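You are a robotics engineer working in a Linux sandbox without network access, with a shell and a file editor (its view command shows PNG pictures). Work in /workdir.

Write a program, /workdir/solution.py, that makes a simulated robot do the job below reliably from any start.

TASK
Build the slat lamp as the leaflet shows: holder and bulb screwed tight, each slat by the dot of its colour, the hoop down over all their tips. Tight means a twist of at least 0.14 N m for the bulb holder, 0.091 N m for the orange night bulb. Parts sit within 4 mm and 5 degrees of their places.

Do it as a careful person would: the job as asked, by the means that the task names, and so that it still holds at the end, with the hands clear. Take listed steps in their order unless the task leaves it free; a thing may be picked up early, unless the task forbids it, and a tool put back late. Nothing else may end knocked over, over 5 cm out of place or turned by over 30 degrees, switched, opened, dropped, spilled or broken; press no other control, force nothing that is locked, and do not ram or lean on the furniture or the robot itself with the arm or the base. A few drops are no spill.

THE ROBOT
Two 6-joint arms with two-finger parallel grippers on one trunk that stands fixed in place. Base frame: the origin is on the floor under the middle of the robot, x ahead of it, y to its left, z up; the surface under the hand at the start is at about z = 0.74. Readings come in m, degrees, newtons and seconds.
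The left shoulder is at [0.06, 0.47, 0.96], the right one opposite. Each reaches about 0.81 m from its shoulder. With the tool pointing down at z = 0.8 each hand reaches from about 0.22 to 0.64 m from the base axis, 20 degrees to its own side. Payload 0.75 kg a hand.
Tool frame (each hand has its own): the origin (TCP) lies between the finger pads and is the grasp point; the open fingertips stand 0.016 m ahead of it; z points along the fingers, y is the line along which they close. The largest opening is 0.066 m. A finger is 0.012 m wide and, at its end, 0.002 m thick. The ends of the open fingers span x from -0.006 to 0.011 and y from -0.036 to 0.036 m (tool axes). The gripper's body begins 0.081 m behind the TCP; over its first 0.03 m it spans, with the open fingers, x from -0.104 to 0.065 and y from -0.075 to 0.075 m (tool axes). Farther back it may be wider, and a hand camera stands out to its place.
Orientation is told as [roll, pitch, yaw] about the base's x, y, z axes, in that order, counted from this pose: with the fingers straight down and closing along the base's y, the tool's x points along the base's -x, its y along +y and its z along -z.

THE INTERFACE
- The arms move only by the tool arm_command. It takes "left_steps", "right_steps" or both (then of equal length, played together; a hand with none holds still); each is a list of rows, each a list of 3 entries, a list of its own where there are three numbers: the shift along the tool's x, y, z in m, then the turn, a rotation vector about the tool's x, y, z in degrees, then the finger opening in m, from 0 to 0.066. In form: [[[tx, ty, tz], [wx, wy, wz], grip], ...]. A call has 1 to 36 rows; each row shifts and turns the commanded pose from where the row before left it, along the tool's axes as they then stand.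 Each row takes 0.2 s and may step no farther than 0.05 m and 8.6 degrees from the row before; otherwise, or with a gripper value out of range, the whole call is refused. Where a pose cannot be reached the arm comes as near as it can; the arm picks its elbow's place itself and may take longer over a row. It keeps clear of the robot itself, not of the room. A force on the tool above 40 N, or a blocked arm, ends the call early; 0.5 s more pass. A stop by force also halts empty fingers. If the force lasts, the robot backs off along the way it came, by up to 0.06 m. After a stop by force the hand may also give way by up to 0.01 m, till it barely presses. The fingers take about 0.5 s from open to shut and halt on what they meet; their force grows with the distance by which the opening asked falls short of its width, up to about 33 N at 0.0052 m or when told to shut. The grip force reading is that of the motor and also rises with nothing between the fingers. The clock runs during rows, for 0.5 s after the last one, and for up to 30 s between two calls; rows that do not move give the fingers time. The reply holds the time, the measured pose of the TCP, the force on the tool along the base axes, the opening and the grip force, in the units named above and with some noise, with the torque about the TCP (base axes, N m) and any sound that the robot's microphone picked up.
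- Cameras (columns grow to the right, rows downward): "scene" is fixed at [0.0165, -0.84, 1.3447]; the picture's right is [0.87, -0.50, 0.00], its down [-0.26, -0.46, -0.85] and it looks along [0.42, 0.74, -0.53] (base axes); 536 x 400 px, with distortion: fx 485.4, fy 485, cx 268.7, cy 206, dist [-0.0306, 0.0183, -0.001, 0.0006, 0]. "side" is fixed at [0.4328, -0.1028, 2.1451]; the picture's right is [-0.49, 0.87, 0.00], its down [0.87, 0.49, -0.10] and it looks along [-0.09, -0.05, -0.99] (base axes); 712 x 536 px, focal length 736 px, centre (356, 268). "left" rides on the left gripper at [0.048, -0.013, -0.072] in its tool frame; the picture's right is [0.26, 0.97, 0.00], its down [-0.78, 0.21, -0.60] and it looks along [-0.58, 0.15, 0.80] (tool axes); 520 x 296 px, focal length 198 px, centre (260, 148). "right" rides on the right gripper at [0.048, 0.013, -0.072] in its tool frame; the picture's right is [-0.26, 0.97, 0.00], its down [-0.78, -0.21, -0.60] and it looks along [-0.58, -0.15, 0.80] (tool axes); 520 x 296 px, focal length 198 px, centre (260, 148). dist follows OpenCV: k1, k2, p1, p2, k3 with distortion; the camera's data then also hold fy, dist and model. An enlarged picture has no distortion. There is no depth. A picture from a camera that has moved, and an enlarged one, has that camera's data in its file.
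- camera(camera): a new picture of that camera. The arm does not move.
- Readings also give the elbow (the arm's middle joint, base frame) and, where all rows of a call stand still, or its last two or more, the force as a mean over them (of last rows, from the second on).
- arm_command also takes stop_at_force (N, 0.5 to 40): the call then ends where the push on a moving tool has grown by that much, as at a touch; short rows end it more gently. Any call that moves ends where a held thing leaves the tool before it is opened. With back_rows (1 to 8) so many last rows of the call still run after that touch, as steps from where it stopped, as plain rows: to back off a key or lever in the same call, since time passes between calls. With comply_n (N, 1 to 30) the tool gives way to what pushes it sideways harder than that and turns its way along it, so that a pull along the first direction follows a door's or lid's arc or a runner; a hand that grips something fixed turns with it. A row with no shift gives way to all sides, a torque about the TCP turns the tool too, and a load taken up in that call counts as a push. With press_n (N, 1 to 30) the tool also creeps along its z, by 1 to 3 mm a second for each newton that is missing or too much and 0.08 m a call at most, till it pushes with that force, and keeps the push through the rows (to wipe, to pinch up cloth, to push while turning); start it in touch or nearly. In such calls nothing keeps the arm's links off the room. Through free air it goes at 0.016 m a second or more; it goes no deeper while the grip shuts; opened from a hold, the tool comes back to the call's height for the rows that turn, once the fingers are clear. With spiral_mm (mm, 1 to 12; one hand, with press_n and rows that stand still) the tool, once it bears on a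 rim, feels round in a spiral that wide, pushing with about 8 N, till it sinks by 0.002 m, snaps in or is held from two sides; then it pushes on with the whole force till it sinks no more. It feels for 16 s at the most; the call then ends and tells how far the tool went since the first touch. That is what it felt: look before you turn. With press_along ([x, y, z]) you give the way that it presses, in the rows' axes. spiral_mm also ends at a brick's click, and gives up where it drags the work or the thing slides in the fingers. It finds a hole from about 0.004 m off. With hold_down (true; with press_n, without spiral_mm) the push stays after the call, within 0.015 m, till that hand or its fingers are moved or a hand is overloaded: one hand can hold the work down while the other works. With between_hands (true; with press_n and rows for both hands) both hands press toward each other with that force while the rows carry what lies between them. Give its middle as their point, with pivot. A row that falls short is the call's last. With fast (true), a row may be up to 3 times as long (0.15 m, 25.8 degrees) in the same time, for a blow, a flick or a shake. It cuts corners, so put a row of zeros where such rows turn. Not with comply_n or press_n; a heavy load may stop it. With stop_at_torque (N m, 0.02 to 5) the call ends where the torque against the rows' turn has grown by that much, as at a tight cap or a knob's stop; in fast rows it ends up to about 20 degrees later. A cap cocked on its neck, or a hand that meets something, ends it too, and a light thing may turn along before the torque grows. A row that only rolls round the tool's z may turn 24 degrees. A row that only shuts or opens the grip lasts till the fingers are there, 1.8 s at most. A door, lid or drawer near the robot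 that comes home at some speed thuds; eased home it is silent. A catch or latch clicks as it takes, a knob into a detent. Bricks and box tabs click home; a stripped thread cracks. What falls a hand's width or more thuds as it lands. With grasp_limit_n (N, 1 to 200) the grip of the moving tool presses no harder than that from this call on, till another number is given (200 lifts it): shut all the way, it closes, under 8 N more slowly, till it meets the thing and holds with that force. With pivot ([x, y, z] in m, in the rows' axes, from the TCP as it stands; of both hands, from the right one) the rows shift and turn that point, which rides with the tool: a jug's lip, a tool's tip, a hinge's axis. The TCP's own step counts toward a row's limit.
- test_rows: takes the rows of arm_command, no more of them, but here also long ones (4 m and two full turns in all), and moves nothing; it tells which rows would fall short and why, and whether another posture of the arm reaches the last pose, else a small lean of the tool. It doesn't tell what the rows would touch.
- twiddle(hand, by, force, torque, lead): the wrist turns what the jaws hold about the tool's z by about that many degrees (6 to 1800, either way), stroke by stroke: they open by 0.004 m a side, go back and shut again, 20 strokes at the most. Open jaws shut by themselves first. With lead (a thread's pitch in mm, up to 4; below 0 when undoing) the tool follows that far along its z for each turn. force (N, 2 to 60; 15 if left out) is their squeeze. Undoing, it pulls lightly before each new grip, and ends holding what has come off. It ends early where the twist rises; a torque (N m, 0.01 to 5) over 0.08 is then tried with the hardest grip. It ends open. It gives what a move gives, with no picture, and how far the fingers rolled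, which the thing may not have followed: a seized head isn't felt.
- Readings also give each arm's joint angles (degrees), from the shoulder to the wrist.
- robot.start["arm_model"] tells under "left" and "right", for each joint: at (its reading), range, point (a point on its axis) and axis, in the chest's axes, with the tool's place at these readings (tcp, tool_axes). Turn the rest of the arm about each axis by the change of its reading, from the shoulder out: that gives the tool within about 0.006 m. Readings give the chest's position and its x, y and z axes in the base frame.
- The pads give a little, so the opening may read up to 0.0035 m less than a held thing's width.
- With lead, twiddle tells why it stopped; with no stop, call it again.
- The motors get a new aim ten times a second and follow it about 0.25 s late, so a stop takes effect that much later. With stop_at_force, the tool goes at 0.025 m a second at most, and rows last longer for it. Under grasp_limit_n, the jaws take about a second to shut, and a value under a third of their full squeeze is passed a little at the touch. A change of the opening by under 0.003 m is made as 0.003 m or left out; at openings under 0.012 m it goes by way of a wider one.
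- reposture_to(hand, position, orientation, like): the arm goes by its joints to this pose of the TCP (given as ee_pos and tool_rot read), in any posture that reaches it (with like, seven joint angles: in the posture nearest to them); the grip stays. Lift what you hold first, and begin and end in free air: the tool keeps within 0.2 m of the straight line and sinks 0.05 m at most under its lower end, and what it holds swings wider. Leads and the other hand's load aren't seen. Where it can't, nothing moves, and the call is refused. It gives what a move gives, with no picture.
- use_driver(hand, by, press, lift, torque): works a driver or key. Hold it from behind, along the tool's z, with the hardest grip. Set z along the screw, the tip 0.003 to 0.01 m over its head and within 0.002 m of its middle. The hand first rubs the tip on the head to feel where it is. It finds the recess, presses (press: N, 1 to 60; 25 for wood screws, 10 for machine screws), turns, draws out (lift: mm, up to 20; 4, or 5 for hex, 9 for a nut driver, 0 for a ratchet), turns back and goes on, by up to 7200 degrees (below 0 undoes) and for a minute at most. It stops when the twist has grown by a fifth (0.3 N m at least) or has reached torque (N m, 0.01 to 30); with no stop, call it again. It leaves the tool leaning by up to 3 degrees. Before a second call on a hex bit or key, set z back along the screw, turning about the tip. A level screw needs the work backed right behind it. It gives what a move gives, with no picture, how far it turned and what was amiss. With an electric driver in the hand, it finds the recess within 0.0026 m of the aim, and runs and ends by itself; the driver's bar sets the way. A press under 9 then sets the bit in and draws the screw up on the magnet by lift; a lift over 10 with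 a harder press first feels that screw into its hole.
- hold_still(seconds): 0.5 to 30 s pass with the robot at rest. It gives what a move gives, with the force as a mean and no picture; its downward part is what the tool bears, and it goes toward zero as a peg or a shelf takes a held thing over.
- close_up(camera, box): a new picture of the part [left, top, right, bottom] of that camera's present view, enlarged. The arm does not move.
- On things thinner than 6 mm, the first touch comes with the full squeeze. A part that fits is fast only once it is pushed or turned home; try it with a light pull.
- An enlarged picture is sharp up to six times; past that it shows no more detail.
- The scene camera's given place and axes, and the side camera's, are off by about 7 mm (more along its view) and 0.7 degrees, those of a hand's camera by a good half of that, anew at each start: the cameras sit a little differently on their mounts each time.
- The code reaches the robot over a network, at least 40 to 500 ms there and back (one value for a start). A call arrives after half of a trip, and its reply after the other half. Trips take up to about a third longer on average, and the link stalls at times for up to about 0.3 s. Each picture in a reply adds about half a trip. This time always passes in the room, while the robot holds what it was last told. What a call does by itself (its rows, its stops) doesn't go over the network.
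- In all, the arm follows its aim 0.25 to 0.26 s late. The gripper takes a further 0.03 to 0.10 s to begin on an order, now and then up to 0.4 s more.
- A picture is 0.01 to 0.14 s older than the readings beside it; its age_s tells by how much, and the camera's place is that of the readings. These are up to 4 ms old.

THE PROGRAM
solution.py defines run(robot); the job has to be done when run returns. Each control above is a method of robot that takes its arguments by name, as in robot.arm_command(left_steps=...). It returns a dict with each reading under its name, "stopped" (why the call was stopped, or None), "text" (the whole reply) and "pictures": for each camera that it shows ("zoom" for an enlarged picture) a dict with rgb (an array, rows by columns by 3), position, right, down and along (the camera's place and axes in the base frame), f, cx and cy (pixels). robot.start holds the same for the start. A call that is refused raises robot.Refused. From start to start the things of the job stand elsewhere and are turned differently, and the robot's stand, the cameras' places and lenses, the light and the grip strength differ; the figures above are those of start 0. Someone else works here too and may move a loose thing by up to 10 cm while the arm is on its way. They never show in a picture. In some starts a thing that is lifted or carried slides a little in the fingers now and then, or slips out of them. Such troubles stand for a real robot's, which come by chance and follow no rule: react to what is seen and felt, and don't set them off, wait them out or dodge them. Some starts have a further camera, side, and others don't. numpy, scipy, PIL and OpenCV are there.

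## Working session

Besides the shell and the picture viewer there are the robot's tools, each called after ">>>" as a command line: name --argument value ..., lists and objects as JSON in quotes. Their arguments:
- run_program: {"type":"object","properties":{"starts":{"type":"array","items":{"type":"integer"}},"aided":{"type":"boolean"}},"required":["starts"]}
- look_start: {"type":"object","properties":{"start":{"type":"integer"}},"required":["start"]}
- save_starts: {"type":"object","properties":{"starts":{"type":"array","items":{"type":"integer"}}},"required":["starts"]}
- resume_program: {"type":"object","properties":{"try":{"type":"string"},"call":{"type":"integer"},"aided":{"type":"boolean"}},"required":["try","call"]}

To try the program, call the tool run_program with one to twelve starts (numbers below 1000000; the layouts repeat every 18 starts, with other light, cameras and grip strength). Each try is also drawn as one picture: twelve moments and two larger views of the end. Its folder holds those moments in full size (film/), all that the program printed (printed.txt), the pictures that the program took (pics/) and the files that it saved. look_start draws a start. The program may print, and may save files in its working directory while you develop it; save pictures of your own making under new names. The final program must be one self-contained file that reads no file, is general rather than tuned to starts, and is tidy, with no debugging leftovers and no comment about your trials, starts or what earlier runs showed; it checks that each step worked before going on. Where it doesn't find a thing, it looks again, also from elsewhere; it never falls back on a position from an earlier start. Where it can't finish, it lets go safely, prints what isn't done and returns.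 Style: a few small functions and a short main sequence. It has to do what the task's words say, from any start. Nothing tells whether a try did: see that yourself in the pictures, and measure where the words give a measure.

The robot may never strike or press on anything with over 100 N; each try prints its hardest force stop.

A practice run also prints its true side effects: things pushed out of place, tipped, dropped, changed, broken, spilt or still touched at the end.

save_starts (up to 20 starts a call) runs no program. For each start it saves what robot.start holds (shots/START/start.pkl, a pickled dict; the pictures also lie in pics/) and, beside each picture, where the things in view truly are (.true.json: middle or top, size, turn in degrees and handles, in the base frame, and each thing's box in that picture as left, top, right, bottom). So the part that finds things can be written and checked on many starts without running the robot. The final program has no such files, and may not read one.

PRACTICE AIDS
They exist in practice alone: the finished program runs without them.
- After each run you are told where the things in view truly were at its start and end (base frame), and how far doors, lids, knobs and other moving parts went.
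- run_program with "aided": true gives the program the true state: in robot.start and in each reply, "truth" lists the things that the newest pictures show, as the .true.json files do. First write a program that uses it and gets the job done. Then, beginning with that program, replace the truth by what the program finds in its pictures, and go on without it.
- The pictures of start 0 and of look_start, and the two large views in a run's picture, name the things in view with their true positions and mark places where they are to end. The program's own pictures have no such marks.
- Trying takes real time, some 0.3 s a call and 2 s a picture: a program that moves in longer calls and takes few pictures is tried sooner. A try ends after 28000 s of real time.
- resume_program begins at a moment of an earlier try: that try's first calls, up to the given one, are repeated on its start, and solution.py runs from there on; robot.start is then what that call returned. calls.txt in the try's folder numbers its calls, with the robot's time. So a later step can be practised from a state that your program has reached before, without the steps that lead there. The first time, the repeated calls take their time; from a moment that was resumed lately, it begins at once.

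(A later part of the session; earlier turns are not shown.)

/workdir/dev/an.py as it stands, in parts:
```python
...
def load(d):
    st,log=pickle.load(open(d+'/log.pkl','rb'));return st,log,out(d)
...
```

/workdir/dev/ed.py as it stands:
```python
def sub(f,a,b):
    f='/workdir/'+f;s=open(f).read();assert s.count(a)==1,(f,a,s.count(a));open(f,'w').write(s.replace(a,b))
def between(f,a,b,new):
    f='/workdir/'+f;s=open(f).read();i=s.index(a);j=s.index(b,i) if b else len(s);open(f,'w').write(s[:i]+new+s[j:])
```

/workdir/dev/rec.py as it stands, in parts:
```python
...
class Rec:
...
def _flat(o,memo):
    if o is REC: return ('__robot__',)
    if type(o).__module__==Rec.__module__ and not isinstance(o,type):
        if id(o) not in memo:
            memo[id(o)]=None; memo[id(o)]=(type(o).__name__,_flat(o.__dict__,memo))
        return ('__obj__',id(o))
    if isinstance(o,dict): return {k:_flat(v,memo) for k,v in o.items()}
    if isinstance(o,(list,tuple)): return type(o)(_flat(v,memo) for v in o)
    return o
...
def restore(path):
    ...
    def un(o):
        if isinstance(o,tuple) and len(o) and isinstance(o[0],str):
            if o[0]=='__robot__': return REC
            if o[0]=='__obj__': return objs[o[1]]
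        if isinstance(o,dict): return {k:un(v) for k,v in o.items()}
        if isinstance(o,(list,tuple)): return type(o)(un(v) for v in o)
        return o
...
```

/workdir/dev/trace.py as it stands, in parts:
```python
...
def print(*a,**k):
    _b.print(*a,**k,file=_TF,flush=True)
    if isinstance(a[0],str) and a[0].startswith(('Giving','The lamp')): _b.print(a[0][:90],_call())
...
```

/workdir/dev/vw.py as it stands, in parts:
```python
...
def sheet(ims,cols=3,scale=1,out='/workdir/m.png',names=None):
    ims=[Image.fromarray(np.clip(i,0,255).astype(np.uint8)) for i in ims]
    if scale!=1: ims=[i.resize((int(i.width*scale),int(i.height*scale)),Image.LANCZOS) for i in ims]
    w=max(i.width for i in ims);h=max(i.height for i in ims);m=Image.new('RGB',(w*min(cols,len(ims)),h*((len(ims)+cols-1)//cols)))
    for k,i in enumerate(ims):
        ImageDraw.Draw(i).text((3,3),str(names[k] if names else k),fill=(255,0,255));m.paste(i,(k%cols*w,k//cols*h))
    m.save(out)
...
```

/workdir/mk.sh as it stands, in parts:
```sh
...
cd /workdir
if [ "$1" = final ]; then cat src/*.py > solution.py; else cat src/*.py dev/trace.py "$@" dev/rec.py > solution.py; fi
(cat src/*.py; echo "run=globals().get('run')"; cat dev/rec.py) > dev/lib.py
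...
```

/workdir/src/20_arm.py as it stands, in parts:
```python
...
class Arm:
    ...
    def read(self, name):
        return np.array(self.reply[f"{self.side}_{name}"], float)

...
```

>>> run_program --starts '[260,261,262,263,264,265,266,267,268,269,270,271]' --aided true

```text
start 260: the program ran to its end; ended at 448 s after 147 calls; force stops 0; side effects: none; picture: runs/041_start260/film.png
truly, at the start (base frame, m): shade slat middle [0.324, -0.195, 0.813], turned -90.0 degrees; shade slat middle [0.278, 0.115, 0.813], turned -90.0 degrees; shade slat middle [0.416, -0.195, 0.813], turned -90.0 degrees; shade slat middle [0.462, 0.115, 0.813], turned -90.0 degrees; shade slat middle [0.37, 0.115, 0.813], turned -90.0 degrees; shade slat middle [0.462, -0.195, 0.813], turned -90.0 degrees; shade slat middle [0.508, 0.115, 0.813], turned -90.0 degrees; shade slat middle [0.278, -0.195, 0.813], turned -90.0 degrees; shade slat middle [0.508, -0.195, 0.813], turned -90.0 degrees; shade slat middle [0.416, 0.115, 0.813], turned -90.0 degrees; shade slat middle [0.324, 0.115, 0.813], turned -90.0 degrees; shade slat middle [0.37, -0.195, 0.813], turned -90.0 degrees; grooved hoop middle [0.377, 0.267, 0.758], turned -79.0 degrees; bulb holder middle [0.403, -0.249, 0.766], turned 61.0 degrees; orange night bulb middle [0.438, -0.413, 0.763], turned -140.0 degrees; slotted lamp base middle [0.405, -0.04, 0.771], turned -90.0 degrees
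truly, at the end (base frame, m): shade slat middle [0.324, -0.195, 0.813], turned -90.0 degrees; shade slat middle [0.278, 0.115, 0.813], turned -90.0 degrees; shade slat middle [0.416, -0.195, 0.813], turned -90.0 degrees; shade slat middle [0.462, 0.115, 0.813], turned -90.0 degrees; shade slat middle [0.37, 0.115, 0.813], turned -90.0 degrees; shade slat middle [0.462, -0.195, 0.813], turned -90.0 degrees; shade slat middle [0.508, 0.115, 0.813], turned -90.0 degrees; shade slat middle [0.278, -0.195, 0.813], turned -90.0 degrees; shade slat middle [0.508, -0.195, 0.813], turned -90.0 degrees; shade slat middle [0.416, 0.115, 0.813], turned -90.0 degrees; shade slat middle [0.324, 0.115, 0.813], turned -90.0 degrees; shade slat middle [0.37, -0.195, 0.813], turned -90.0 degrees; grooved hoop middle [0.377, 0.267, 0.758], turned -79.0 degrees; bulb holder middle [0.737, -0.355, 0.755], turned -45.0 degrees; orange night bulb middle [0.438, -0.413, 0.763], turned -140.0 degrees
Giving up, as not found. Not done: screw in the holder, screw in the bulb, put in slat 1,  146

CRASH AttributeError("'Move' object has no attribute '__dict__'")['<genexpr>:1763', '_flat:1760', '_flat:1762', '_flat:1760']

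start 261: the program ran to its end; ended at 609 s after 259 calls; force stops 0; side effects: none; picture: runs/041_start261/film.png
truly, at the start (base frame, m): shade slat middle [0.374, -0.345, 0.813], turned -90.0 degrees; shade slat middle [0.328, -0.035, 0.813], turned -90.0 degrees; shade slat middle [0.466, -0.345, 0.813], turned -90.0 degrees; shade slat middle [0.512, -0.035, 0.813], turned -90.0 degrees; shade slat middle [0.42, -0.035, 0.813], turned -90.0 degrees; shade slat middle [0.512, -0.345, 0.813], turned -90.0 degrees; shade slat middle [0.558, -0.035, 0.813], turned -90.0 degrees; shade slat middle [0.328, -0.345, 0.813], turned -90.0 degrees; shade slat middle [0.558, -0.345, 0.813], turned -90.0 degrees; shade slat middle [0.466, -0.035, 0.813], turned -90.0 degrees; shade slat middle [0.374, -0.035, 0.813], turned -90.0 degrees; shade slat middle [0.42, -0.345, 0.813], turned -90.0 degrees; grooved hoop middle [0.466, 0.109, 0.758], turned -131.0 degrees; bulb holder middle [0.405, -0.53, 0.766], turned -112.0 degrees; orange night bulb middle [0.549, -0.601, 0.752], turned 110.0 degrees; slotted lamp base middle [0.455, -0.19, 0.771], turned -90.0 degrees
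truly, at the end (base frame, m): shade slat middle [0.373, -0.345, 0.813], turned -90.0 degrees; shade slat middle [0.327, -0.035, 0.813], turned -90.0 degrees; shade slat middle [0.465, -0.345, 0.813], turned -90.0 degrees; shade slat middle [0.511, -0.035, 0.813], turned -90.0 degrees; shade slat middle [0.419, -0.035, 0.813], turned -90.0 degrees; shade slat middle [0.511, -0.345, 0.813], turned -90.0 degrees; shade slat middle [0.557, -0.035, 0.813], turned -90.0 degrees; shade slat middle [0.327, -0.345, 0.813], turned -90.0 degrees; shade slat middle [0.557, -0.345, 0.813], turned -90.0 degrees; shade slat middle [0.465, -0.035, 0.813], turned -90.0 degrees; shade slat middle [0.373, -0.035, 0.813], turned -90.0 degrees; shade slat middle [0.419, -0.345, 0.813], turned -90.0 degrees; grooved hoop middle [0.466, 0.109, 0.758], turned -131.0 degrees; bulb holder middle [0.455, -0.19, 0.8], turned -23.0 degrees; orange night bulb middle [0.549, -0.601, 0.752], turned 110.0 degrees; slotted lamp base middle [0.455, -0.19, 0.771], turned -91.0 degrees

CRASH AttributeError("'Move' object has no attribute '__dict__'")['<genexpr>:1763', '_flat:1760', '_flat:1762', '_flat:1760']

start 262: the program ran to its end; ended at 818 s after 339 calls; force stops 0; side effects: none; picture: runs/041_start262/film.png
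truly, at the start (base frame, m): shade slat middle [0.324, -0.195, 0.813], turned -90.0 degrees; shade slat middle [0.278, 0.115, 0.813], turned -90.0 degrees; shade slat middle [0.416, -0.195, 0.813], turned -90.0 degrees; shade slat middle [0.462, 0.115, 0.813], turned -90.0 degrees; shade slat middle [0.37, 0.115, 0.813], turned -90.0 degrees; shade slat middle [0.462, -0.195, 0.813], turned -90.0 degrees; shade slat middle [0.508, 0.115, 0.813], turned -90.0 degrees; shade slat middle [0.278, -0.195, 0.813], turned -90.0 degrees; shade slat middle [0.508, -0.195, 0.813], turned -90.0 degrees; shade slat middle [0.416, 0.115, 0.813], turned -90.0 degrees; shade slat middle [0.324, 0.115, 0.813], turned -90.0 degrees; shade slat middle [0.37, -0.195, 0.813], turned -90.0 degrees; grooved hoop middle [0.346, 0.248, 0.758], turned 10.0 degrees; bulb holder middle [0.328, -0.413, 0.766], turned -96.0 degrees; orange night bulb middle [0.397, -0.305, 0.763], turned 102.0 degrees; slotted lamp base middle [0.405, -0.04, 0.771], turned -90.0 degrees
truly, at the end (base frame, m): shade slat middle [0.323, -0.195, 0.813], turned -90.0 degrees; shade slat middle [0.277, 0.115, 0.813], turned -90.0 degrees; shade slat middle [0.415, -0.195, 0.813], turned -90.0 degrees; shade slat middle [0.461, 0.115, 0.813], turned -90.0 degrees; shade slat middle [0.369, 0.115, 0.813], turned -90.0 degrees; shade slat middle [0.461, -0.195, 0.813], turned -90.0 degrees; shade slat middle [0.507, 0.115, 0.813], turned -90.0 degrees; shade slat middle [0.277, -0.195, 0.813], turned -90.0 degrees; shade slat middle [0.507, -0.195, 0.813], turned -90.0 degrees; shade slat middle [0.415, 0.115, 0.813], turned -90.0 degrees; shade slat middle [0.323, 0.115, 0.813], turned -90.0 degrees; shade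 slat middle [0.369, -0.195, 0.813], turned -90.0 degrees; grooved hoop middle [0.346, 0.248, 0.758], turned 10.0 degrees; bulb holder middle [0.405, -0.04, 0.8], turned 162.0 degrees; orange night bulb middle [0.397, -0.305, 0.763], turned 102.0 degrees; slotted lamp base middle [0.405, -0.04, 0.771], turned -91.0 degrees

CRASH AttributeError("'Move' object has no attribute '__dict__'")['<genexpr>:1763', '_flat:1760', '_flat:1762', '_flat:1760']

start 263: the program ran to its end; ended at 632 s after 255 calls; force stops 0; side effects: none; picture: runs/041_start263/film.png
truly, at the start (base frame, m): shade slat middle [0.324, -0.395, 0.813], turned -90.0 degrees; shade slat middle [0.278, -0.085, 0.813], turned -90.0 degrees; shade slat middle [0.416, -0.395, 0.813], turned -90.0 degrees; shade slat middle [0.462, -0.085, 0.813], turned -90.0 degrees; shade slat middle [0.37, -0.085, 0.813], turned -90.0 degrees; shade slat middle [0.462, -0.395, 0.813], turned -90.0 degrees; shade slat middle [0.508, -0.085, 0.813], turned -90.0 degrees; shade slat middle [0.278, -0.395, 0.813], turned -90.0 degrees; shade slat middle [0.508, -0.395, 0.813], turned -90.0 degrees; shade slat middle [0.416, -0.085, 0.813], turned -90.0 degrees; shade slat middle [0.324, -0.085, 0.813], turned -90.0 degrees; shade slat middle [0.37, -0.395, 0.813], turned -90.0 degrees; grooved hoop middle [0.418, 0.038, 0.758], turned -88.0 degrees; bulb holder middle [0.399, -0.492, 0.766], turned 132.0 degrees; orange night bulb middle [0.42, -0.658, 0.752], turned 44.0 degrees; slotted lamp base middle [0.405, -0.24, 0.771], turned -90.0 degrees
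truly, at the end (base frame, m): shade slat middle [0.323, -0.395, 0.813], turned -90.0 degrees; shade slat middle [0.277, -0.085, 0.813], turned -90.0 degrees; shade slat middle [0.415, -0.395, 0.813], turned -90.0 degrees; shade slat middle [0.461, -0.085, 0.813], turned -90.0 degrees; shade slat middle [0.369, -0.085, 0.813], turned -90.0 degrees; shade slat middle [0.461, -0.395, 0.813], turned -90.0 degrees; shade slat middle [0.507, -0.085, 0.813], turned -90.0 degrees; shade slat middle [0.277, -0.395, 0.813], turned -90.0 degrees; shade slat middle [0.507, -0.395, 0.813], turned -90.0 degrees; shade slat middle [0.415, -0.085, 0.813], turned -90.0 degrees; shade slat middle [0.323, -0.085, 0.813], turned -90.0 degrees; shade slat middle [0.369, -0.395, 0.813], turned -90.0 degrees; grooved hoop middle [0.418, 0.038, 0.758], turned -88.0 degrees; bulb holder middle [0.405, -0.239, 0.8], turned -22.0 degrees; orange night bulb middle [0.42, -0.658, 0.752], turned 44.0 degrees; slotted lamp base middle [0.405, -0.239, 0.771], turned -90.0 degrees

CRASH AttributeError("'Move' object has no attribute '__dict__'")['<genexpr>:1763', '_flat:1760', '_flat:1762', '_flat:1760']

start 264: the program ran to its end; ended at 438 s after 140 calls; force stops 0; side effects: none; picture: runs/041_start264/film.png
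truly, at the start (base frame, m): shade slat middle [0.374, -0.245, 0.813], turned -90.0 degrees; shade slat middle [0.328, 0.065, 0.813], turned -90.0 degrees; shade slat middle [0.466, -0.245, 0.813], turned -90.0 degrees; shade slat middle [0.512, 0.065, 0.813], turned -90.0 degrees; shade slat middle [0.42, 0.065, 0.813], turned -90.0 degrees; shade slat middle [0.512, -0.245, 0.813], turned -90.0 degrees; shade slat middle [0.558, 0.065, 0.813], turned -90.0 degrees; shade slat middle [0.328, -0.245, 0.813], turned -90.0 degrees; shade slat middle [0.558, -0.245, 0.813], turned -90.0 degrees; shade slat middle [0.466, 0.065, 0.813], turned -90.0 degrees; shade slat middle [0.374, 0.065, 0.813], turned -90.0 degrees; shade slat middle [0.42, -0.245, 0.813], turned -90.0 degrees; grooved hoop middle [0.47, 0.259, 0.758], turned -147.0 degrees; bulb holder middle [0.396, -0.423, 0.766], turned -158.0 degrees; orange night bulb middle [0.538, -0.413, 0.763], turned 88.0 degrees; slotted lamp base middle [0.455, -0.09, 0.771], turned -90.0 degrees
truly, at the end (base frame, m): shade slat middle [0.374, -0.245, 0.813], turned -90.0 degrees; shade slat middle [0.328, 0.065, 0.813], turned -90.0 degrees; shade slat middle [0.465, -0.245, 0.813], turned -90.0 degrees; shade slat middle [0.512, 0.065, 0.813], turned -90.0 degrees; shade slat middle [0.42, 0.065, 0.813], turned -90.0 degrees; shade slat middle [0.516, -0.245, 0.813], turned -90.0 degrees; shade slat middle [0.558, 0.065, 0.813], turned -90.0 degrees; shade slat middle [0.328, -0.245, 0.813], turned -90.0 degrees; shade slat middle [0.558, -0.245, 0.813], turned -90.0 degrees; shade slat middle [0.466, 0.065, 0.813], turned -90.0 degrees; shade slat middle [0.374, 0.065, 0.813], turned -90.0 degrees; shade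 slat middle [0.42, -0.245, 0.813], turned -90.0 degrees; grooved hoop middle [0.47, 0.259, 0.758], turned -147.0 degrees; bulb holder middle [0.493, -0.234, 0.781], turned 136.0 degrees; orange night bulb middle [0.538, -0.413, 0.763], turned 88.0 degrees; slotted lamp base middle [0.455, -0.09, 0.771], turned -90.0 degrees

CRASH AttributeError("'Move' object has no attribute '__dict__'")['<genexpr>:1763', '_flat:1760', '_flat:1762', '_flat:1760']

start 265: the program ran to its end; ended at 579 s after 258 calls; force stops 0; side effects: none; picture: runs/041_start265/film.png
truly, at the start (base frame, m): shade slat middle [0.324, -0.245, 0.813], turned -90.0 degrees; shade slat middle [0.278, 0.065, 0.813], turned -90.0 degrees; shade slat middle [0.416, -0.245, 0.813], turned -90.0 degrees; shade slat middle [0.462, 0.065, 0.813], turned -90.0 degrees; shade slat middle [0.37, 0.065, 0.813], turned -90.0 degrees; shade slat middle [0.462, -0.245, 0.813], turned -90.0 degrees; shade slat middle [0.508, 0.065, 0.813], turned -90.0 degrees; shade slat middle [0.278, -0.245, 0.813], turned -90.0 degrees; shade slat middle [0.508, -0.245, 0.813], turned -90.0 degrees; shade slat middle [0.416, 0.065, 0.813], turned -90.0 degrees; shade slat middle [0.324, 0.065, 0.813], turned -90.0 degrees; shade slat middle [0.37, -0.245, 0.813], turned -90.0 degrees; grooved hoop middle [0.416, 0.165, 0.758], turned -94.0 degrees; bulb holder middle [0.386, -0.34, 0.766], turned 173.0 degrees; orange night bulb middle [0.493, -0.379, 0.763], turned -11.0 degrees; slotted lamp base middle [0.405, -0.09, 0.771], turned -90.0 degrees
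truly, at the end (base frame, m): shade slat middle [0.323, -0.245, 0.813], turned -90.0 degrees; shade slat middle [0.277, 0.065, 0.813], turned -90.0 degrees; shade slat middle [0.415, -0.245, 0.813], turned -90.0 degrees; shade slat middle [0.461, 0.065, 0.813], turned -90.0 degrees; shade slat middle [0.369, 0.065, 0.813], turned -90.0 degrees; shade slat middle [0.461, -0.245, 0.813], turned -90.0 degrees; shade slat middle [0.507, 0.065, 0.813], turned -90.0 degrees; shade slat middle [0.277, -0.245, 0.813], turned -90.0 degrees; shade slat middle [0.507, -0.245, 0.813], turned -90.0 degrees; shade slat middle [0.415, 0.065, 0.813], turned -90.0 degrees; shade slat middle [0.323, 0.065, 0.813], turned -90.0 degrees; shade slat middle [0.369, -0.245, 0.813], turned -90.0 degrees; grooved hoop middle [0.416, 0.165, 0.758], turned -94.0 degrees; bulb holder middle [0.404, -0.091, 0.8], turned -31.0 degrees; orange night bulb middle [0.493, -0.379, 0.763], turned -11.0 degrees; slotted lamp base middle [0.404, -0.091, 0.771], turned -90.0 degrees

CRASH AttributeError("'Move' object has no attribute '__dict__'")['<genexpr>:1763', '_flat:1760', '_flat:1762', '_flat:1760']

start 266: the program ran to its end; ended at 651 s after 283 calls; force stops 0; side effects: none; picture: runs/041_start266/film.png
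truly, at the start (base frame, m): shade slat middle [0.324, -0.295, 0.813], turned -90.0 degrees; shade slat middle [0.278, 0.015, 0.813], turned -90.0 degrees; shade slat middle [0.416, -0.295, 0.813], turned -90.0 degrees; shade slat middle [0.462, 0.015, 0.813], turned -90.0 degrees; shade slat middle [0.37, 0.015, 0.813], turned -90.0 degrees; shade slat middle [0.462, -0.295, 0.813], turned -90.0 degrees; shade slat middle [0.508, 0.015, 0.813], turned -90.0 degrees; shade slat middle [0.278, -0.295, 0.813], turned -90.0 degrees; shade slat middle [0.508, -0.295, 0.813], turned -90.0 degrees; shade slat middle [0.416, 0.015, 0.813], turned -90.0 degrees; shade slat middle [0.324, 0.015, 0.813], turned -90.0 degrees; shade slat middle [0.37, -0.295, 0.813], turned -90.0 degrees; grooved hoop middle [0.417, 0.196, 0.758], turned -13.0 degrees; bulb holder middle [0.403, -0.443, 0.766], turned -17.0 degrees; orange night bulb middle [0.492, -0.503, 0.763], turned -174.0 degrees; slotted lamp base middle [0.405, -0.14, 0.771], turned -90.0 degrees
truly, at the end (base frame, m): shade slat middle [0.323, -0.295, 0.813], turned -90.0 degrees; shade slat middle [0.277, 0.015, 0.813], turned -90.0 degrees; shade slat middle [0.415, -0.295, 0.813], turned -90.0 degrees; shade slat middle [0.461, 0.015, 0.813], turned -90.0 degrees; shade slat middle [0.369, 0.015, 0.813], turned -90.0 degrees; shade slat middle [0.461, -0.295, 0.813], turned -90.0 degrees; shade slat middle [0.507, 0.015, 0.813], turned -90.0 degrees; shade slat middle [0.277, -0.295, 0.813], turned -90.0 degrees; shade slat middle [0.507, -0.295, 0.813], turned -90.0 degrees; shade slat middle [0.415, 0.015, 0.813], turned -90.0 degrees; shade slat middle [0.323, 0.015, 0.813], turned -90.0 degrees;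 shade slat middle [0.369, -0.295, 0.813], turned -90.0 degrees; grooved hoop middle [0.417, 0.196, 0.758], turned -13.0 degrees; bulb holder middle [0.404, -0.139, 0.8], turned -16.0 degrees; orange night bulb middle [0.492, -0.503, 0.763], turned -174.0 degrees; slotted lamp base middle [0.404, -0.139, 0.771], turned -90.0 degrees

CRASH AttributeError("'Move' object has no attribute '__dict__'")['<genexpr>:1763', '_flat:1760', '_flat:1762', '_flat:1760']

start 267: the program ran to its end; ended at 727 s after 309 calls; force stops 0; side effects: none; picture: runs/041_start267/film.png
truly, at the start (base frame, m): shade slat middle [0.324, -0.195, 0.813], turned -90.0 degrees; shade slat middle [0.278, 0.115, 0.813], turned -90.0 degrees; shade slat middle [0.416, -0.195, 0.813], turned -90.0 degrees; shade slat middle [0.462, 0.115, 0.813], turned -90.0 degrees; shade slat middle [0.37, 0.115, 0.813], turned -90.0 degrees; shade slat middle [0.462, -0.195, 0.813], turned -90.0 degrees; shade slat middle [0.508, 0.115, 0.813], turned -90.0 degrees; shade slat middle [0.278, -0.195, 0.813], turned -90.0 degrees; shade slat middle [0.508, -0.195, 0.813], turned -90.0 degrees; shade slat middle [0.416, 0.115, 0.813], turned -90.0 degrees; shade slat middle [0.324, 0.115, 0.813], turned -90.0 degrees; shade slat middle [0.37, -0.195, 0.813], turned -90.0 degrees; grooved hoop middle [0.4, 0.292, 0.758], turned -86.0 degrees; bulb holder middle [0.366, -0.401, 0.766], turned -178.0 degrees; orange night bulb middle [0.419, -0.329, 0.763], turned -49.0 degrees; slotted lamp base middle [0.405, -0.04, 0.771], turned -90.0 degrees
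truly, at the end (base frame, m): shade slat middle [0.323, -0.195, 0.813], turned -90.0 degrees; shade slat middle [0.277, 0.115, 0.813], turned -90.0 degrees; shade slat middle [0.415, -0.195, 0.813], turned -90.0 degrees; shade slat middle [0.461, 0.115, 0.813], turned -90.0 degrees; shade slat middle [0.369, 0.115, 0.813], turned -90.0 degrees; shade slat middle [0.461, -0.195, 0.813], turned -90.0 degrees; shade slat middle [0.507, 0.115, 0.813], turned -90.0 degrees; shade slat middle [0.277, -0.195, 0.813], turned -90.0 degrees; shade slat middle [0.507, -0.195, 0.813], turned -90.0 degrees; shade slat middle [0.415, 0.115, 0.813], turned -90.0 degrees; shade slat middle [0.323, 0.115, 0.813], turned -90.0 degrees; shade slat middle [0.369, -0.195, 0.813], turned -90.0 degrees; grooved hoop middle [0.4, 0.292, 0.758], turned -86.0 degrees; bulb holder middle [0.405, -0.04, 0.8], turned -130.0 degrees; orange night bulb middle [0.419, -0.329, 0.763], turned -49.0 degrees; slotted lamp base middle [0.405, -0.04, 0.771], turned -91.0 degrees

CRASH AttributeError("'Move' object has no attribute '__dict__'")['<genexpr>:1763', '_flat:1760', '_flat:1762', '_flat:1760']

start 268: the program ran to its end; ended at 686 s after 286 calls; force stops 0; side effects: none; picture: runs/041_start268/film.png
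truly, at the start (base frame, m): shade slat middle [0.324, -0.345, 0.813], turned -90.0 degrees; shade slat middle [0.278, -0.035, 0.813], turned -90.0 degrees; shade slat middle [0.416, -0.345, 0.813], turned -90.0 degrees; shade slat middle [0.462, -0.035, 0.813], turned -90.0 degrees; shade slat middle [0.37, -0.035, 0.813], turned -90.0 degrees; shade slat middle [0.462, -0.345, 0.813], turned -90.0 degrees; shade slat middle [0.508, -0.035, 0.813], turned -90.0 degrees; shade slat middle [0.278, -0.345, 0.813], turned -90.0 degrees; shade slat middle [0.508, -0.345, 0.813], turned -90.0 degrees; shade slat middle [0.416, -0.035, 0.813], turned -90.0 degrees; shade slat middle [0.324, -0.035, 0.813], turned -90.0 degrees; shade slat middle [0.37, -0.345, 0.813], turned -90.0 degrees; grooved hoop middle [0.357, 0.082, 0.758], turned -43.0 degrees; bulb holder middle [0.324, -0.563, 0.766], turned 9.0 degrees; orange night bulb middle [0.435, -0.393, 0.763], turned -101.0 degrees; slotted lamp base middle [0.405, -0.19, 0.771], turned -90.0 degrees
truly, at the end (base frame, m): shade slat middle [0.323, -0.345, 0.813], turned -90.0 degrees; shade slat middle [0.277, -0.035, 0.813], turned -90.0 degrees; shade slat middle [0.415, -0.345, 0.813], turned -90.0 degrees; shade slat middle [0.461, -0.035, 0.813], turned -90.0 degrees; shade slat middle [0.369, -0.035, 0.813], turned -90.0 degrees; shade slat middle [0.461, -0.345, 0.813], turned -90.0 degrees; shade slat middle [0.507, -0.035, 0.813], turned -90.0 degrees; shade slat middle [0.277, -0.345, 0.813], turned -90.0 degrees; shade slat middle [0.507, -0.345, 0.813], turned -90.0 degrees; shade slat middle [0.415, -0.035, 0.813], turned -90.0 degrees; shade slat middle [0.323, -0.035, 0.813], turned -90.0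 degrees; shade slat middle [0.369, -0.345, 0.813], turned -90.0 degrees; grooved hoop middle [0.357, 0.082, 0.758], turned -43.0 degrees; bulb holder middle [0.405, -0.191, 0.8], turned -55.0 degrees; orange night bulb middle [0.435, -0.393, 0.763], turned -101.0 degrees; slotted lamp base middle [0.405, -0.191, 0.771], turned -90.0 degrees

CRASH AttributeError("'Move' object has no attribute '__dict__'")['<genexpr>:1763', '_flat:1760', '_flat:1762', '_flat:1760']

start 269: the program ran to its end; ended at 682 s after 301 calls; force stops 0; side effects: none; picture: runs/041_start269/film.png
truly, at the start (base frame, m): shade slat middle [0.324, -0.295, 0.813], turned -90.0 degrees; shade slat middle [0.278, 0.015, 0.813], turned -90.0 degrees; shade slat middle [0.416, -0.295, 0.813], turned -90.0 degrees; shade slat middle [0.462, 0.015, 0.813], turned -90.0 degrees; shade slat middle [0.37, 0.015, 0.813], turned -90.0 degrees; shade slat middle [0.462, -0.295, 0.813], turned -90.0 degrees; shade slat middle [0.508, 0.015, 0.813], turned -90.0 degrees; shade slat middle [0.278, -0.295, 0.813], turned -90.0 degrees; shade slat middle [0.508, -0.295, 0.813], turned -90.0 degrees; shade slat middle [0.416, 0.015, 0.813], turned -90.0 degrees; shade slat middle [0.324, 0.015, 0.813], turned -90.0 degrees; shade slat middle [0.37, -0.295, 0.813], turned -90.0 degrees; grooved hoop middle [0.344, 0.173, 0.758], turned -89.0 degrees; bulb holder middle [0.379, -0.346, 0.766], turned -107.0 degrees; orange night bulb middle [0.396, -0.452, 0.763], turned -116.0 degrees; slotted lamp base middle [0.405, -0.14, 0.771], turned -90.0 degrees
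truly, at the end (base frame, m): shade slat middle [0.323, -0.295, 0.813], turned -90.0 degrees; shade slat middle [0.277, 0.015, 0.813], turned -90.0 degrees; shade slat middle [0.415, -0.295, 0.813], turned -90.0 degrees; shade slat middle [0.461, 0.015, 0.813], turned -90.0 degrees; shade slat middle [0.369, 0.015, 0.813], turned -90.0 degrees; shade slat middle [0.461, -0.295, 0.813], turned -90.0 degrees; shade slat middle [0.507, 0.015, 0.813], turned -90.0 degrees; shade slat middle [0.277, -0.295, 0.813], turned -90.0 degrees; shade slat middle [0.507, -0.295, 0.813], turned -90.0 degrees; shade slat middle [0.415, 0.015, 0.813], turned -90.0 degrees; shade slat middle [0.323, 0.015, 0.813], turned -90.0 degrees; shade slat middle [0.369, -0.295, 0.813], turned -90.0 degrees; grooved hoop middle [0.344, 0.173, 0.758], turned -90.0 degrees; bulb holder middle [0.405, -0.14, 0.8], turned -44.0 degrees; orange night bulb middle [0.396, -0.452, 0.763], turned -116.0 degrees; slotted lamp base middle [0.405, -0.14, 0.771], turned -91.0 degrees

CRASH AttributeError("'Move' object has no attribute '__dict__'")['<genexpr>:1763', '_flat:1760', '_flat:1762', '_flat:1760']

start 270: the program ran to its end; ended at 520 s after 169 calls; force stops 0; side effects: none; picture: runs/041_start270/film.png
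truly, at the start (base frame, m): shade slat middle [0.324, -0.295, 0.813], turned -90.0 degrees; shade slat middle [0.278, 0.015, 0.813], turned -90.0 degrees; shade slat middle [0.416, -0.295, 0.813], turned -90.0 degrees; shade slat middle [0.462, 0.015, 0.813], turned -90.0 degrees; shade slat middle [0.37, 0.015, 0.813], turned -90.0 degrees; shade slat middle [0.462, -0.295, 0.813], turned -90.0 degrees; shade slat middle [0.508, 0.015, 0.813], turned -90.0 degrees; shade slat middle [0.278, -0.295, 0.813], turned -90.0 degrees; shade slat middle [0.508, -0.295, 0.813], turned -90.0 degrees; shade slat middle [0.416, 0.015, 0.813], turned -90.0 degrees; shade slat middle [0.324, 0.015, 0.813], turned -90.0 degrees; shade slat middle [0.37, -0.295, 0.813], turned -90.0 degrees; grooved hoop middle [0.355, 0.157, 0.758], turned -80.0 degrees; bulb holder middle [0.311, -0.384, 0.766], turned 48.0 degrees; orange night bulb middle [0.421, -0.479, 0.763], turned 46.0 degrees; slotted lamp base middle [0.405, -0.14, 0.771], turned -90.0 degrees
truly, at the end (base frame, m): shade slat middle [0.324, -0.295, 0.813], turned -90.0 degrees; shade slat middle [0.278, 0.015, 0.813], turned -90.0 degrees; shade slat middle [0.416, -0.295, 0.813], turned -90.0 degrees; shade slat middle [0.462, 0.015, 0.813], turned -90.0 degrees; shade slat middle [0.37, 0.015, 0.813], turned -90.0 degrees; shade slat middle [0.462, -0.295, 0.813], turned -90.0 degrees; shade slat middle [0.508, 0.015, 0.813], turned -90.0 degrees; shade slat middle [0.278, -0.295, 0.813], turned -90.0 degrees; shade slat middle [0.508, -0.295, 0.813], turned -90.0 degrees; shade slat middle [0.416, 0.015, 0.813], turned -90.0 degrees; shade slat middle [0.324, 0.015, 0.813], turned -90.0 degrees; shade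 slat middle [0.37, -0.295, 0.813], turned -90.0 degrees; grooved hoop middle [0.355, 0.157, 0.758], turned -80.0 degrees; bulb holder middle [0.561, -0.198, 0.761], turned 180.0 degrees; orange night bulb middle [0.421, -0.479, 0.763], turned 46.0 degrees; slotted lamp base middle [0.405, -0.14, 0.771], turned -90.0 degrees
Giving up, as not found. Not done: screw in the holder, screw in the bulb, put in slat 1,  167

CRASH AttributeError("'Move' object has no attribute '__dict__'")['<genexpr>:1763', '_flat:1760', '_flat:1762', '_flat:1760']

start 271: the program ran to its end; ended at 671 s after 296 calls; force stops 0; side effects: none; picture: runs/041_start271/film.png
truly, at the start (base frame, m): shade slat middle [0.324, -0.295, 0.813], turned -90.0 degrees; shade slat middle [0.278, 0.015, 0.813], turned -90.0 degrees; shade slat middle [0.416, -0.295, 0.813], turned -90.0 degrees; shade slat middle [0.462, 0.015, 0.813], turned -90.0 degrees; shade slat middle [0.37, 0.015, 0.813], turned -90.0 degrees; shade slat middle [0.462, -0.295, 0.813], turned -90.0 degrees; shade slat middle [0.508, 0.015, 0.813], turned -90.0 degrees; shade slat middle [0.278, -0.295, 0.813], turned -90.0 degrees; shade slat middle [0.508, -0.295, 0.813], turned -90.0 degrees; shade slat middle [0.416, 0.015, 0.813], turned -90.0 degrees; shade slat middle [0.324, 0.015, 0.813], turned -90.0 degrees; shade slat middle [0.37, -0.295, 0.813], turned -90.0 degrees; grooved hoop middle [0.394, 0.231, 0.758], turned -36.0 degrees; bulb holder middle [0.307, -0.352, 0.766], turned 23.0 degrees; orange night bulb middle [0.446, -0.475, 0.763], turned -120.0 degrees; slotted lamp base middle [0.405, -0.14, 0.771], turned -90.0 degrees
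truly, at the end (base frame, m): shade slat middle [0.323, -0.295, 0.813], turned -90.0 degrees; shade slat middle [0.277, 0.015, 0.813], turned -90.0 degrees; shade slat middle [0.415, -0.295, 0.813], turned -90.0 degrees; shade slat middle [0.461, 0.015, 0.813], turned -90.0 degrees; shade slat middle [0.369, 0.015, 0.813], turned -90.0 degrees; shade slat middle [0.461, -0.295, 0.813], turned -90.0 degrees; shade slat middle [0.507, 0.015, 0.813], turned -90.0 degrees; shade slat middle [0.277, -0.295, 0.813], turned -90.0 degrees; shade slat middle [0.507, -0.295, 0.813], turned -90.0 degrees; shade slat middle [0.415, 0.015, 0.813], turned -90.0 degrees; shade slat middle [0.323, 0.015, 0.813], turned -90.0 degrees; shade slat middle [0.369, -0.295, 0.813], turned -90.0 degrees; grooved hoop middle [0.394, 0.231, 0.758], turned -36.0 degrees; bulb holder middle [0.404, -0.141, 0.8], turned -11.0 degrees; orange night bulb middle [0.446, -0.475, 0.763], turned -120.0 degrees; slotted lamp base middle [0.404, -0.141, 0.771], turned -90.0 degrees

CRASH AttributeError("'Move' object has no attribute '__dict__'")['<genexpr>:1763', '_flat:1760', '_flat:1762', '_flat:1760']
```

```bash
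cd /workdir/dev && python3 - <<'E'
from ed import *
sub('dev/rec.py',"    if type(o).__module__==Rec.__module__ and","    if hasattr(o,'_fields'): return ('__nt__',type(o).__name__,_flat(list(o),memo))\n    if type(o).__module__==Rec.__module__ and")
sub('dev/rec.py',"            if o[0]=='__obj__'","            if o[0]=='__nt__': return globals()[o[1]](*un(o[2]))\n            if o[0]=='__obj__'")
E
cd /workdir; for s in 260 262 264 267 269 270 271; do echo "== $s"; sed -n '/take holder/,$p' runs/041_start$s/trace.txt | grep -v -E "^    (desc True[^D]*$|low|own)" | sed 's/desc True [^w]*//' | cut -c1-520 | head -9; done
```

```text
== 260
@112 take holder cream [-2 -209 -16] r cost 11 lean -45 w30 ->[0 0 6] #19 c0.73 [0.8 -0.7 -0.1 -0.2 -0.2 0.0]
    w29.1 route 4s DROP@124 at [195 -252 200]Mishap: dropped.
 exam@126 #20 c0.11 [-0.0 0.0 -0.0 -0.0 -0.0 -0.0]
@134 locate holder
LOST not found
Giving up, as not found. Not done: screw in the holder, screw in the bulb, put in slat 1, put in slat 2, put in slat 3, put in slat 4, put in slat 5, put in slat 6, put in slat 7, put in slat 8, put in slat 9, put in slat 10, put in slat 11, put in slat 12, put on the hoop, clear the hands.

CRASH AttributeError("'Move' object has no attribute '__dict__'")['<genexpr>:1763', '_flat:1760', '_flat:1762', '_flat:1760']
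== 262
@151 take holder cream [-73 -374 -15] r cost 10 lean 55 w30 ->[0 0 6] #23 c0.38 [0.0 0.0 0.0 0.0 -0.0 -0.0]Mishap: the holder is not where it was.
 exam@156 #24 c0.42 [-0.9 0.1 0.4 -0.0 0.8 1.5] ev0.13 ev0.11 again [-72.5 -373.5 -15.2] [1.00 -0.03 0.03]
@162 take holder cream [-72 -374 -15] r cost 11 lean 45 w30 ->[0 0 6] #25 c0.43 [-0.3 -0.6 -0.7 -0.6 -0.3 -0.0]
    w29.2 route 10s DROP@173 at [-21 -362 90]Mishap: dropped.
 exam@175 #26 c0.12 [0.0 0.0 0.0 -0.0 -0.0 -0.0]
@184 locate holder exam@186 #29 c0.54 [-1.0 -0.2 0.1 -0.1 0.0 -0.7] ev0.13 ev0.12 -> [-18 -331 -15] [0.05 1.00 0.00] again [-18.4 -331.3 -15.0] [1.00 0.01 0.00]
@190 take holder cream [-18 -331 -15] r cost 11 lean -55 w30 ->[0 0 6] #30 c0.40 [0.0 0.0 0.0 -0.0 -0.0 -0.0]Mishap: the holder is not where it was.
 exam@195 #31 c0.56 [-0.1 0.1 -0.2 -0.1 0.3 -0.1] ev0.13 ev0.11 again [-18.3 -331.5 -15.0] [1.00 0.00 0.01]
@199 take holder cream [-18 -332 -15] r cost 13 lean 65 w30 ->[0 0 6] #32 c0.66 [-0.2 -0.1 -0.1 0.1 -0.2 -0.0]
== 264
@108 take holder cream [-60 -333 -15] r cost 10 lean 55 w30 ->[0 0 6] #20 c0.72 [0.2 -0.2 -0.3 0.0 0.0 -0.0]
    w29.2 DROP@120 at [57 -117 117]Mishap: dropped.
 exam@122 #21 c0.23 [-0.0 0.0 0.0 0.0 -0.0 -0.0]
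@130 locate holder exam@133 #25 c0.71 [-1.3 0.6 -0.3 0.5 0.9 -2.3] ev-0.05 ev0.00 -> [37 -145 0] [-0.70 -0.72 -0.01] again [37.2 -144.8 0.3] [-1.00 0.04 -0.01] plan 4s
CRASH AttributeError("'Move' object has no attribute '__dict__'")['<genexpr>:1763', '_flat:1760', '_flat:1762', '_flat:1760']
== 267
@117 take holder cream [-31 -362 -15] r cost 10 lean 55 w30 ->[0 0 6] #20 c0.67 [0.2 1.1 0.1 0.4 -0.1 -0.0]
    w29.0 DROP@129 at [50 -69 81]Mishap: dropped.
 exam@131 #21 c0.20 [-0.0 -0.0 0.0 0.0 0.0 0.0]
@140 locate holder exam@142 #24 c0.69 [0.8 -0.3 -0.2 -0.2 -0.1 -2.6] ev-0.05 ev-0.09 -> [20 -103 -15] [-0.70 -0.71 0.01] again [19.8 -102.5 -14.7] [-1.00 0.05 0.01] plan 3s
@147 take holder cream [20 -103 -15] r cost 30 lean 75 w30 ->[-39 -228 -15] #25 c0.67 [-0.3 0.6 -0.3 0.4 -0.1 -0.0]
@169 take holder cream [-24 -246 -15] r cost 10 lean -55 w30 ->[0 0 6] #27 c0.64 [0.3 -5.3 0.5 -1.3 0.1 0.0]
 screw 1080 deg, med 0.05 [0.00 0.04 0.07 0.07 -0.01 0.05 0.26 0.28]
CRASH AttributeError("'Move' object has no attribute '__dict__'")['<genexpr>:1763', '_flat:1760', '_flat:1762', '_flat:1760']
== 269
@138 take holder cream [-29 -206 -14] r cost 23 lean 75 w30 ->[-120 -294 -15] #25 c0.70 [-0.1 -0.4 -0.5 -0.1 -0.0 0.0]
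@158 take holder cream [-114 -308 -15] r cost 10 lean -55 w30 ->[0 0 6] #27 c0.64 [0.5 -4.6 0.7 -0.4 0.3 -0.0]
 screw 1092 deg, med 0.06 [0.06 0.00 0.11 0.07 0.08 0.17 0.28 0.45]
CRASH AttributeError("'Move' object has no attribute '__dict__'")['<genexpr>:1763', '_flat:1760', '_flat:1762', '_flat:1760']
== 270
@122 take holder cream [-95 -244 -15] r cost 12 lean -55 w30 ->[0 0 6] #22 c0.61 [-0.2 0.1 0.3 -0.3 0.0 -0.0]
    w28.8 DROP@135 at [59 22 141]Mishap: dropped.
 exam@137 #23 c0.25 [0.0 0.0 0.0 -0.0 -0.0 0.0]
@145 locate holder exam@161 #25 c0.19 [0.0 0.0 0.0 0.0 0.0 -0.0]
LOST not found
Giving up, as not found. Not done: screw in the holder, screw in the bulb, put in slat 1, put in slat 2, put in slat 3, put in slat 4, put in slat 5, put in slat 6, put in slat 7, put in slat 8, put in slat 9, put in slat 10, put in slat 11, put in slat 12, put on the hoop, clear the hands.

CRASH AttributeError("'Move' object has no attribute '__dict__'")['<genexpr>:1763', '_flat:1760', '_flat:1762', '_flat:1760']
== 271
@136 take holder cream [-97 -213 -14] r cost 26 lean -85 w30 ->[60 -229 -15] #26 c0.64 [-0.7 0.4 -0.2 0.1 0.1 -0.0]
@156 take holder cream [52 -245 -15] r cost 10 lean -55 w30 ->[0 0 6] #28 c0.65 [0.1 0.9 -1.8 -0.7 0.2 -0.0]
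 screw 1080 deg, med 0.05 [0.04 0.04 0.13 0.07 0.00 0.16 0.17 0.29]
CRASH AttributeError("'Move' object has no attribute '__dict__'")['<genexpr>:1763', '_flat:1760', '_flat:1762', '_flat:1760']
```

```bash
cd /workdir/dev && rm -f ../m.png && python3 - <<'E'
from vw import *
ims=[];names=[]
for s,calls in ((262,None),(270,None)):
    st,log=pickle.load(open(f'/workdir/runs/041_start{s}/log.pkl','rb'))
    idx=[i for i,l in enumerate(log) if l[0]=='close_up']
    idx=[i for i in idx if (s==262 and i in range(151,166)) or (s==270 and i>144)]
    for i in idx[:8]:
        p,=log[i][2]['pictures'].values();ims.append(cv2.imdecode(p['rgb'],1));names.append(f'{s} {i}')
sheet(ims,3,0.8,names=names)
print([t for t in log[idx[0]][2]['truth'] if 'holder' in t['name']])
E
```

```text
[{'name': 'bulb holder', 'centre': [0.561, -0.198, 0.761], 'size': [0.03, 0.03, 0.038], 'yaw': 180.0, 'tilt': 90, 'foot_top_z': [0.743, 0.78]}]
```

View /workdir/m.png

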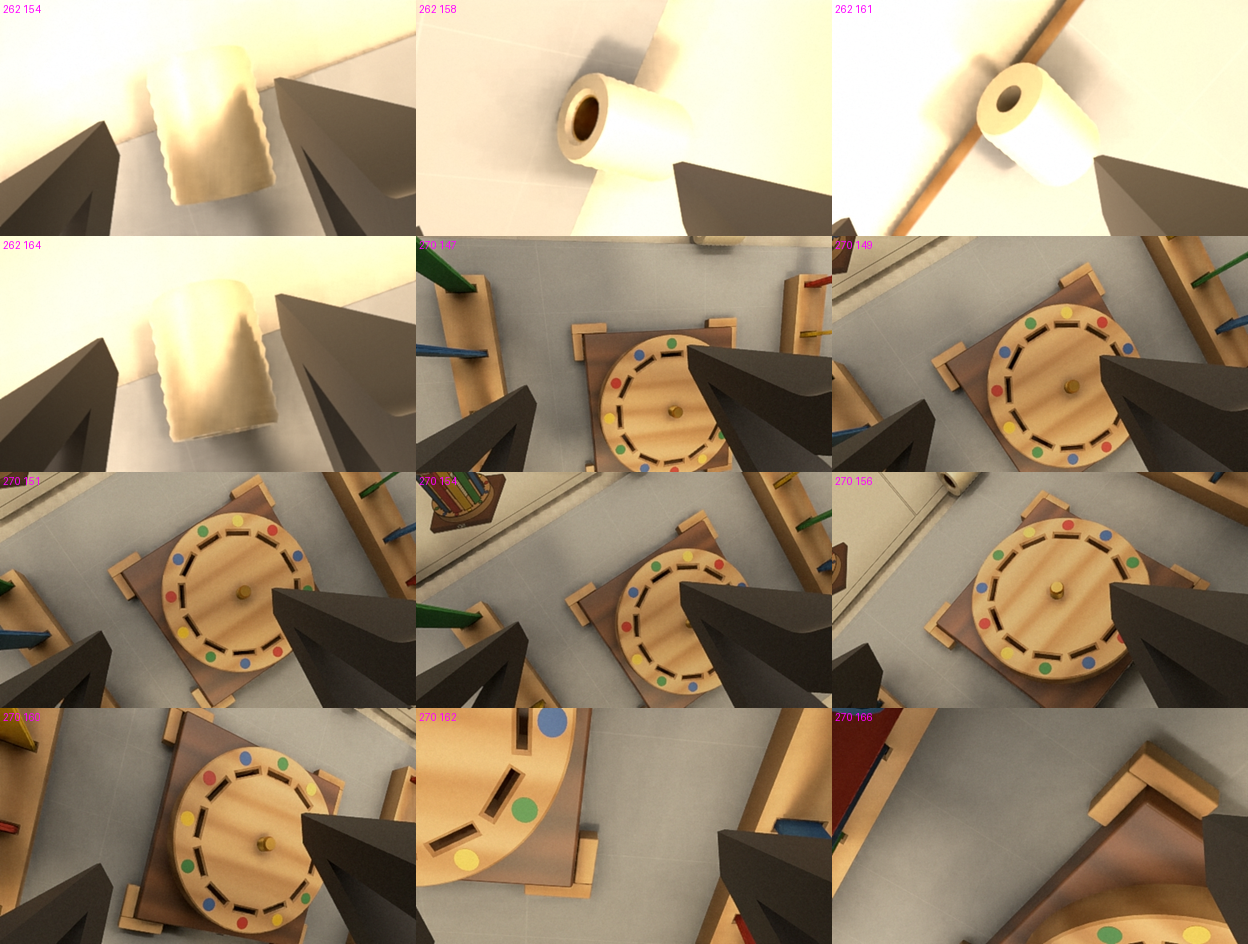

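```bash
cd /workdir/dev && python3 - <<'E'
from vw import *
import re
R=[]
for d in sorted(glob.glob('/workdir/runs/0[34]*_start2*')):
    try: st,log=pickle.load(open(d+'/log.pkl','rb'))
    except: continue
    v={}
    for c in ('right','left'):
        L=[l for l in log[:100] if l[0]=='close_up' and l[1]['camera']==c][:8]
        v[c]=np.median([np.median(cv2.imdecode(list(l[2]['pictures'].values())[0]['rgb'],1)[...,1]) for l in L]) if L else 0
    try: t=open(d+'/trace.txt').read()
    except: t=open(d+'/printed.txt').read()
    m=re.search(r'locate holder(.*?)->',t);k=re.search(r'take holder.*? c(\d\.\d+)',t)
    R.append((v['right'],v['left'],d[-3:],re.findall(r'c(\d\.\d+)',m.group(1)) if m else None,k.group(1) if k else None))
for r in sorted(R)[:3]+sorted(R)[-12:]: print(r)
print(np.percentile([r[0] for r in R],[0,10,50,90,100]),len(R))
E
```

```text
(np.float64(107.5), np.float64(170.5), '261', ['0.67'], '0.27')
(np.float64(133.0), np.float64(139.0), '220', None, None)
(np.float64(136.0), np.float64(144.0), '234', ['0.66'], '0.68')
(np.float64(170.0), np.float64(161.0), '239', ['0.68'], '0.70')
(np.float64(170.0), np.float64(189.5), '211', ['0.63'], '0.64')
(np.float64(171.5), np.float64(167.5), '203', ['0.69'], '0.70')
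(np.float64(171.5), np.float64(170.5), '259', ['0.67'], None)
(np.float64(173.0), np.float64(180.5), '237', ['0.69'], '0.62')
(np.float64(179.0), np.float64(147.5), '268', ['0.67'], '0.62')
(np.float64(179.5), np.float64(160.0), '204', ['0.17', '0.20', '0.46'], '0.60')
(np.float64(179.5), np.float64(161.0), '265', ['0.66'], '0.68')
(np.float64(179.5), np.float64(168.5), '233', ['0.66'], '0.69')
(np.float64(181.0), np.float64(173.0), '266', ['0.69'], '0.77')
(np.float64(199.0), np.float64(147.0), '260', ['0.56'], '0.73')
(np.float64(219.5), np.float64(162.5), '262', ['0.11', '0.41', '0.45'], '0.38')
[107.5  139.85 155.   179.5  219.5 ] 48
```

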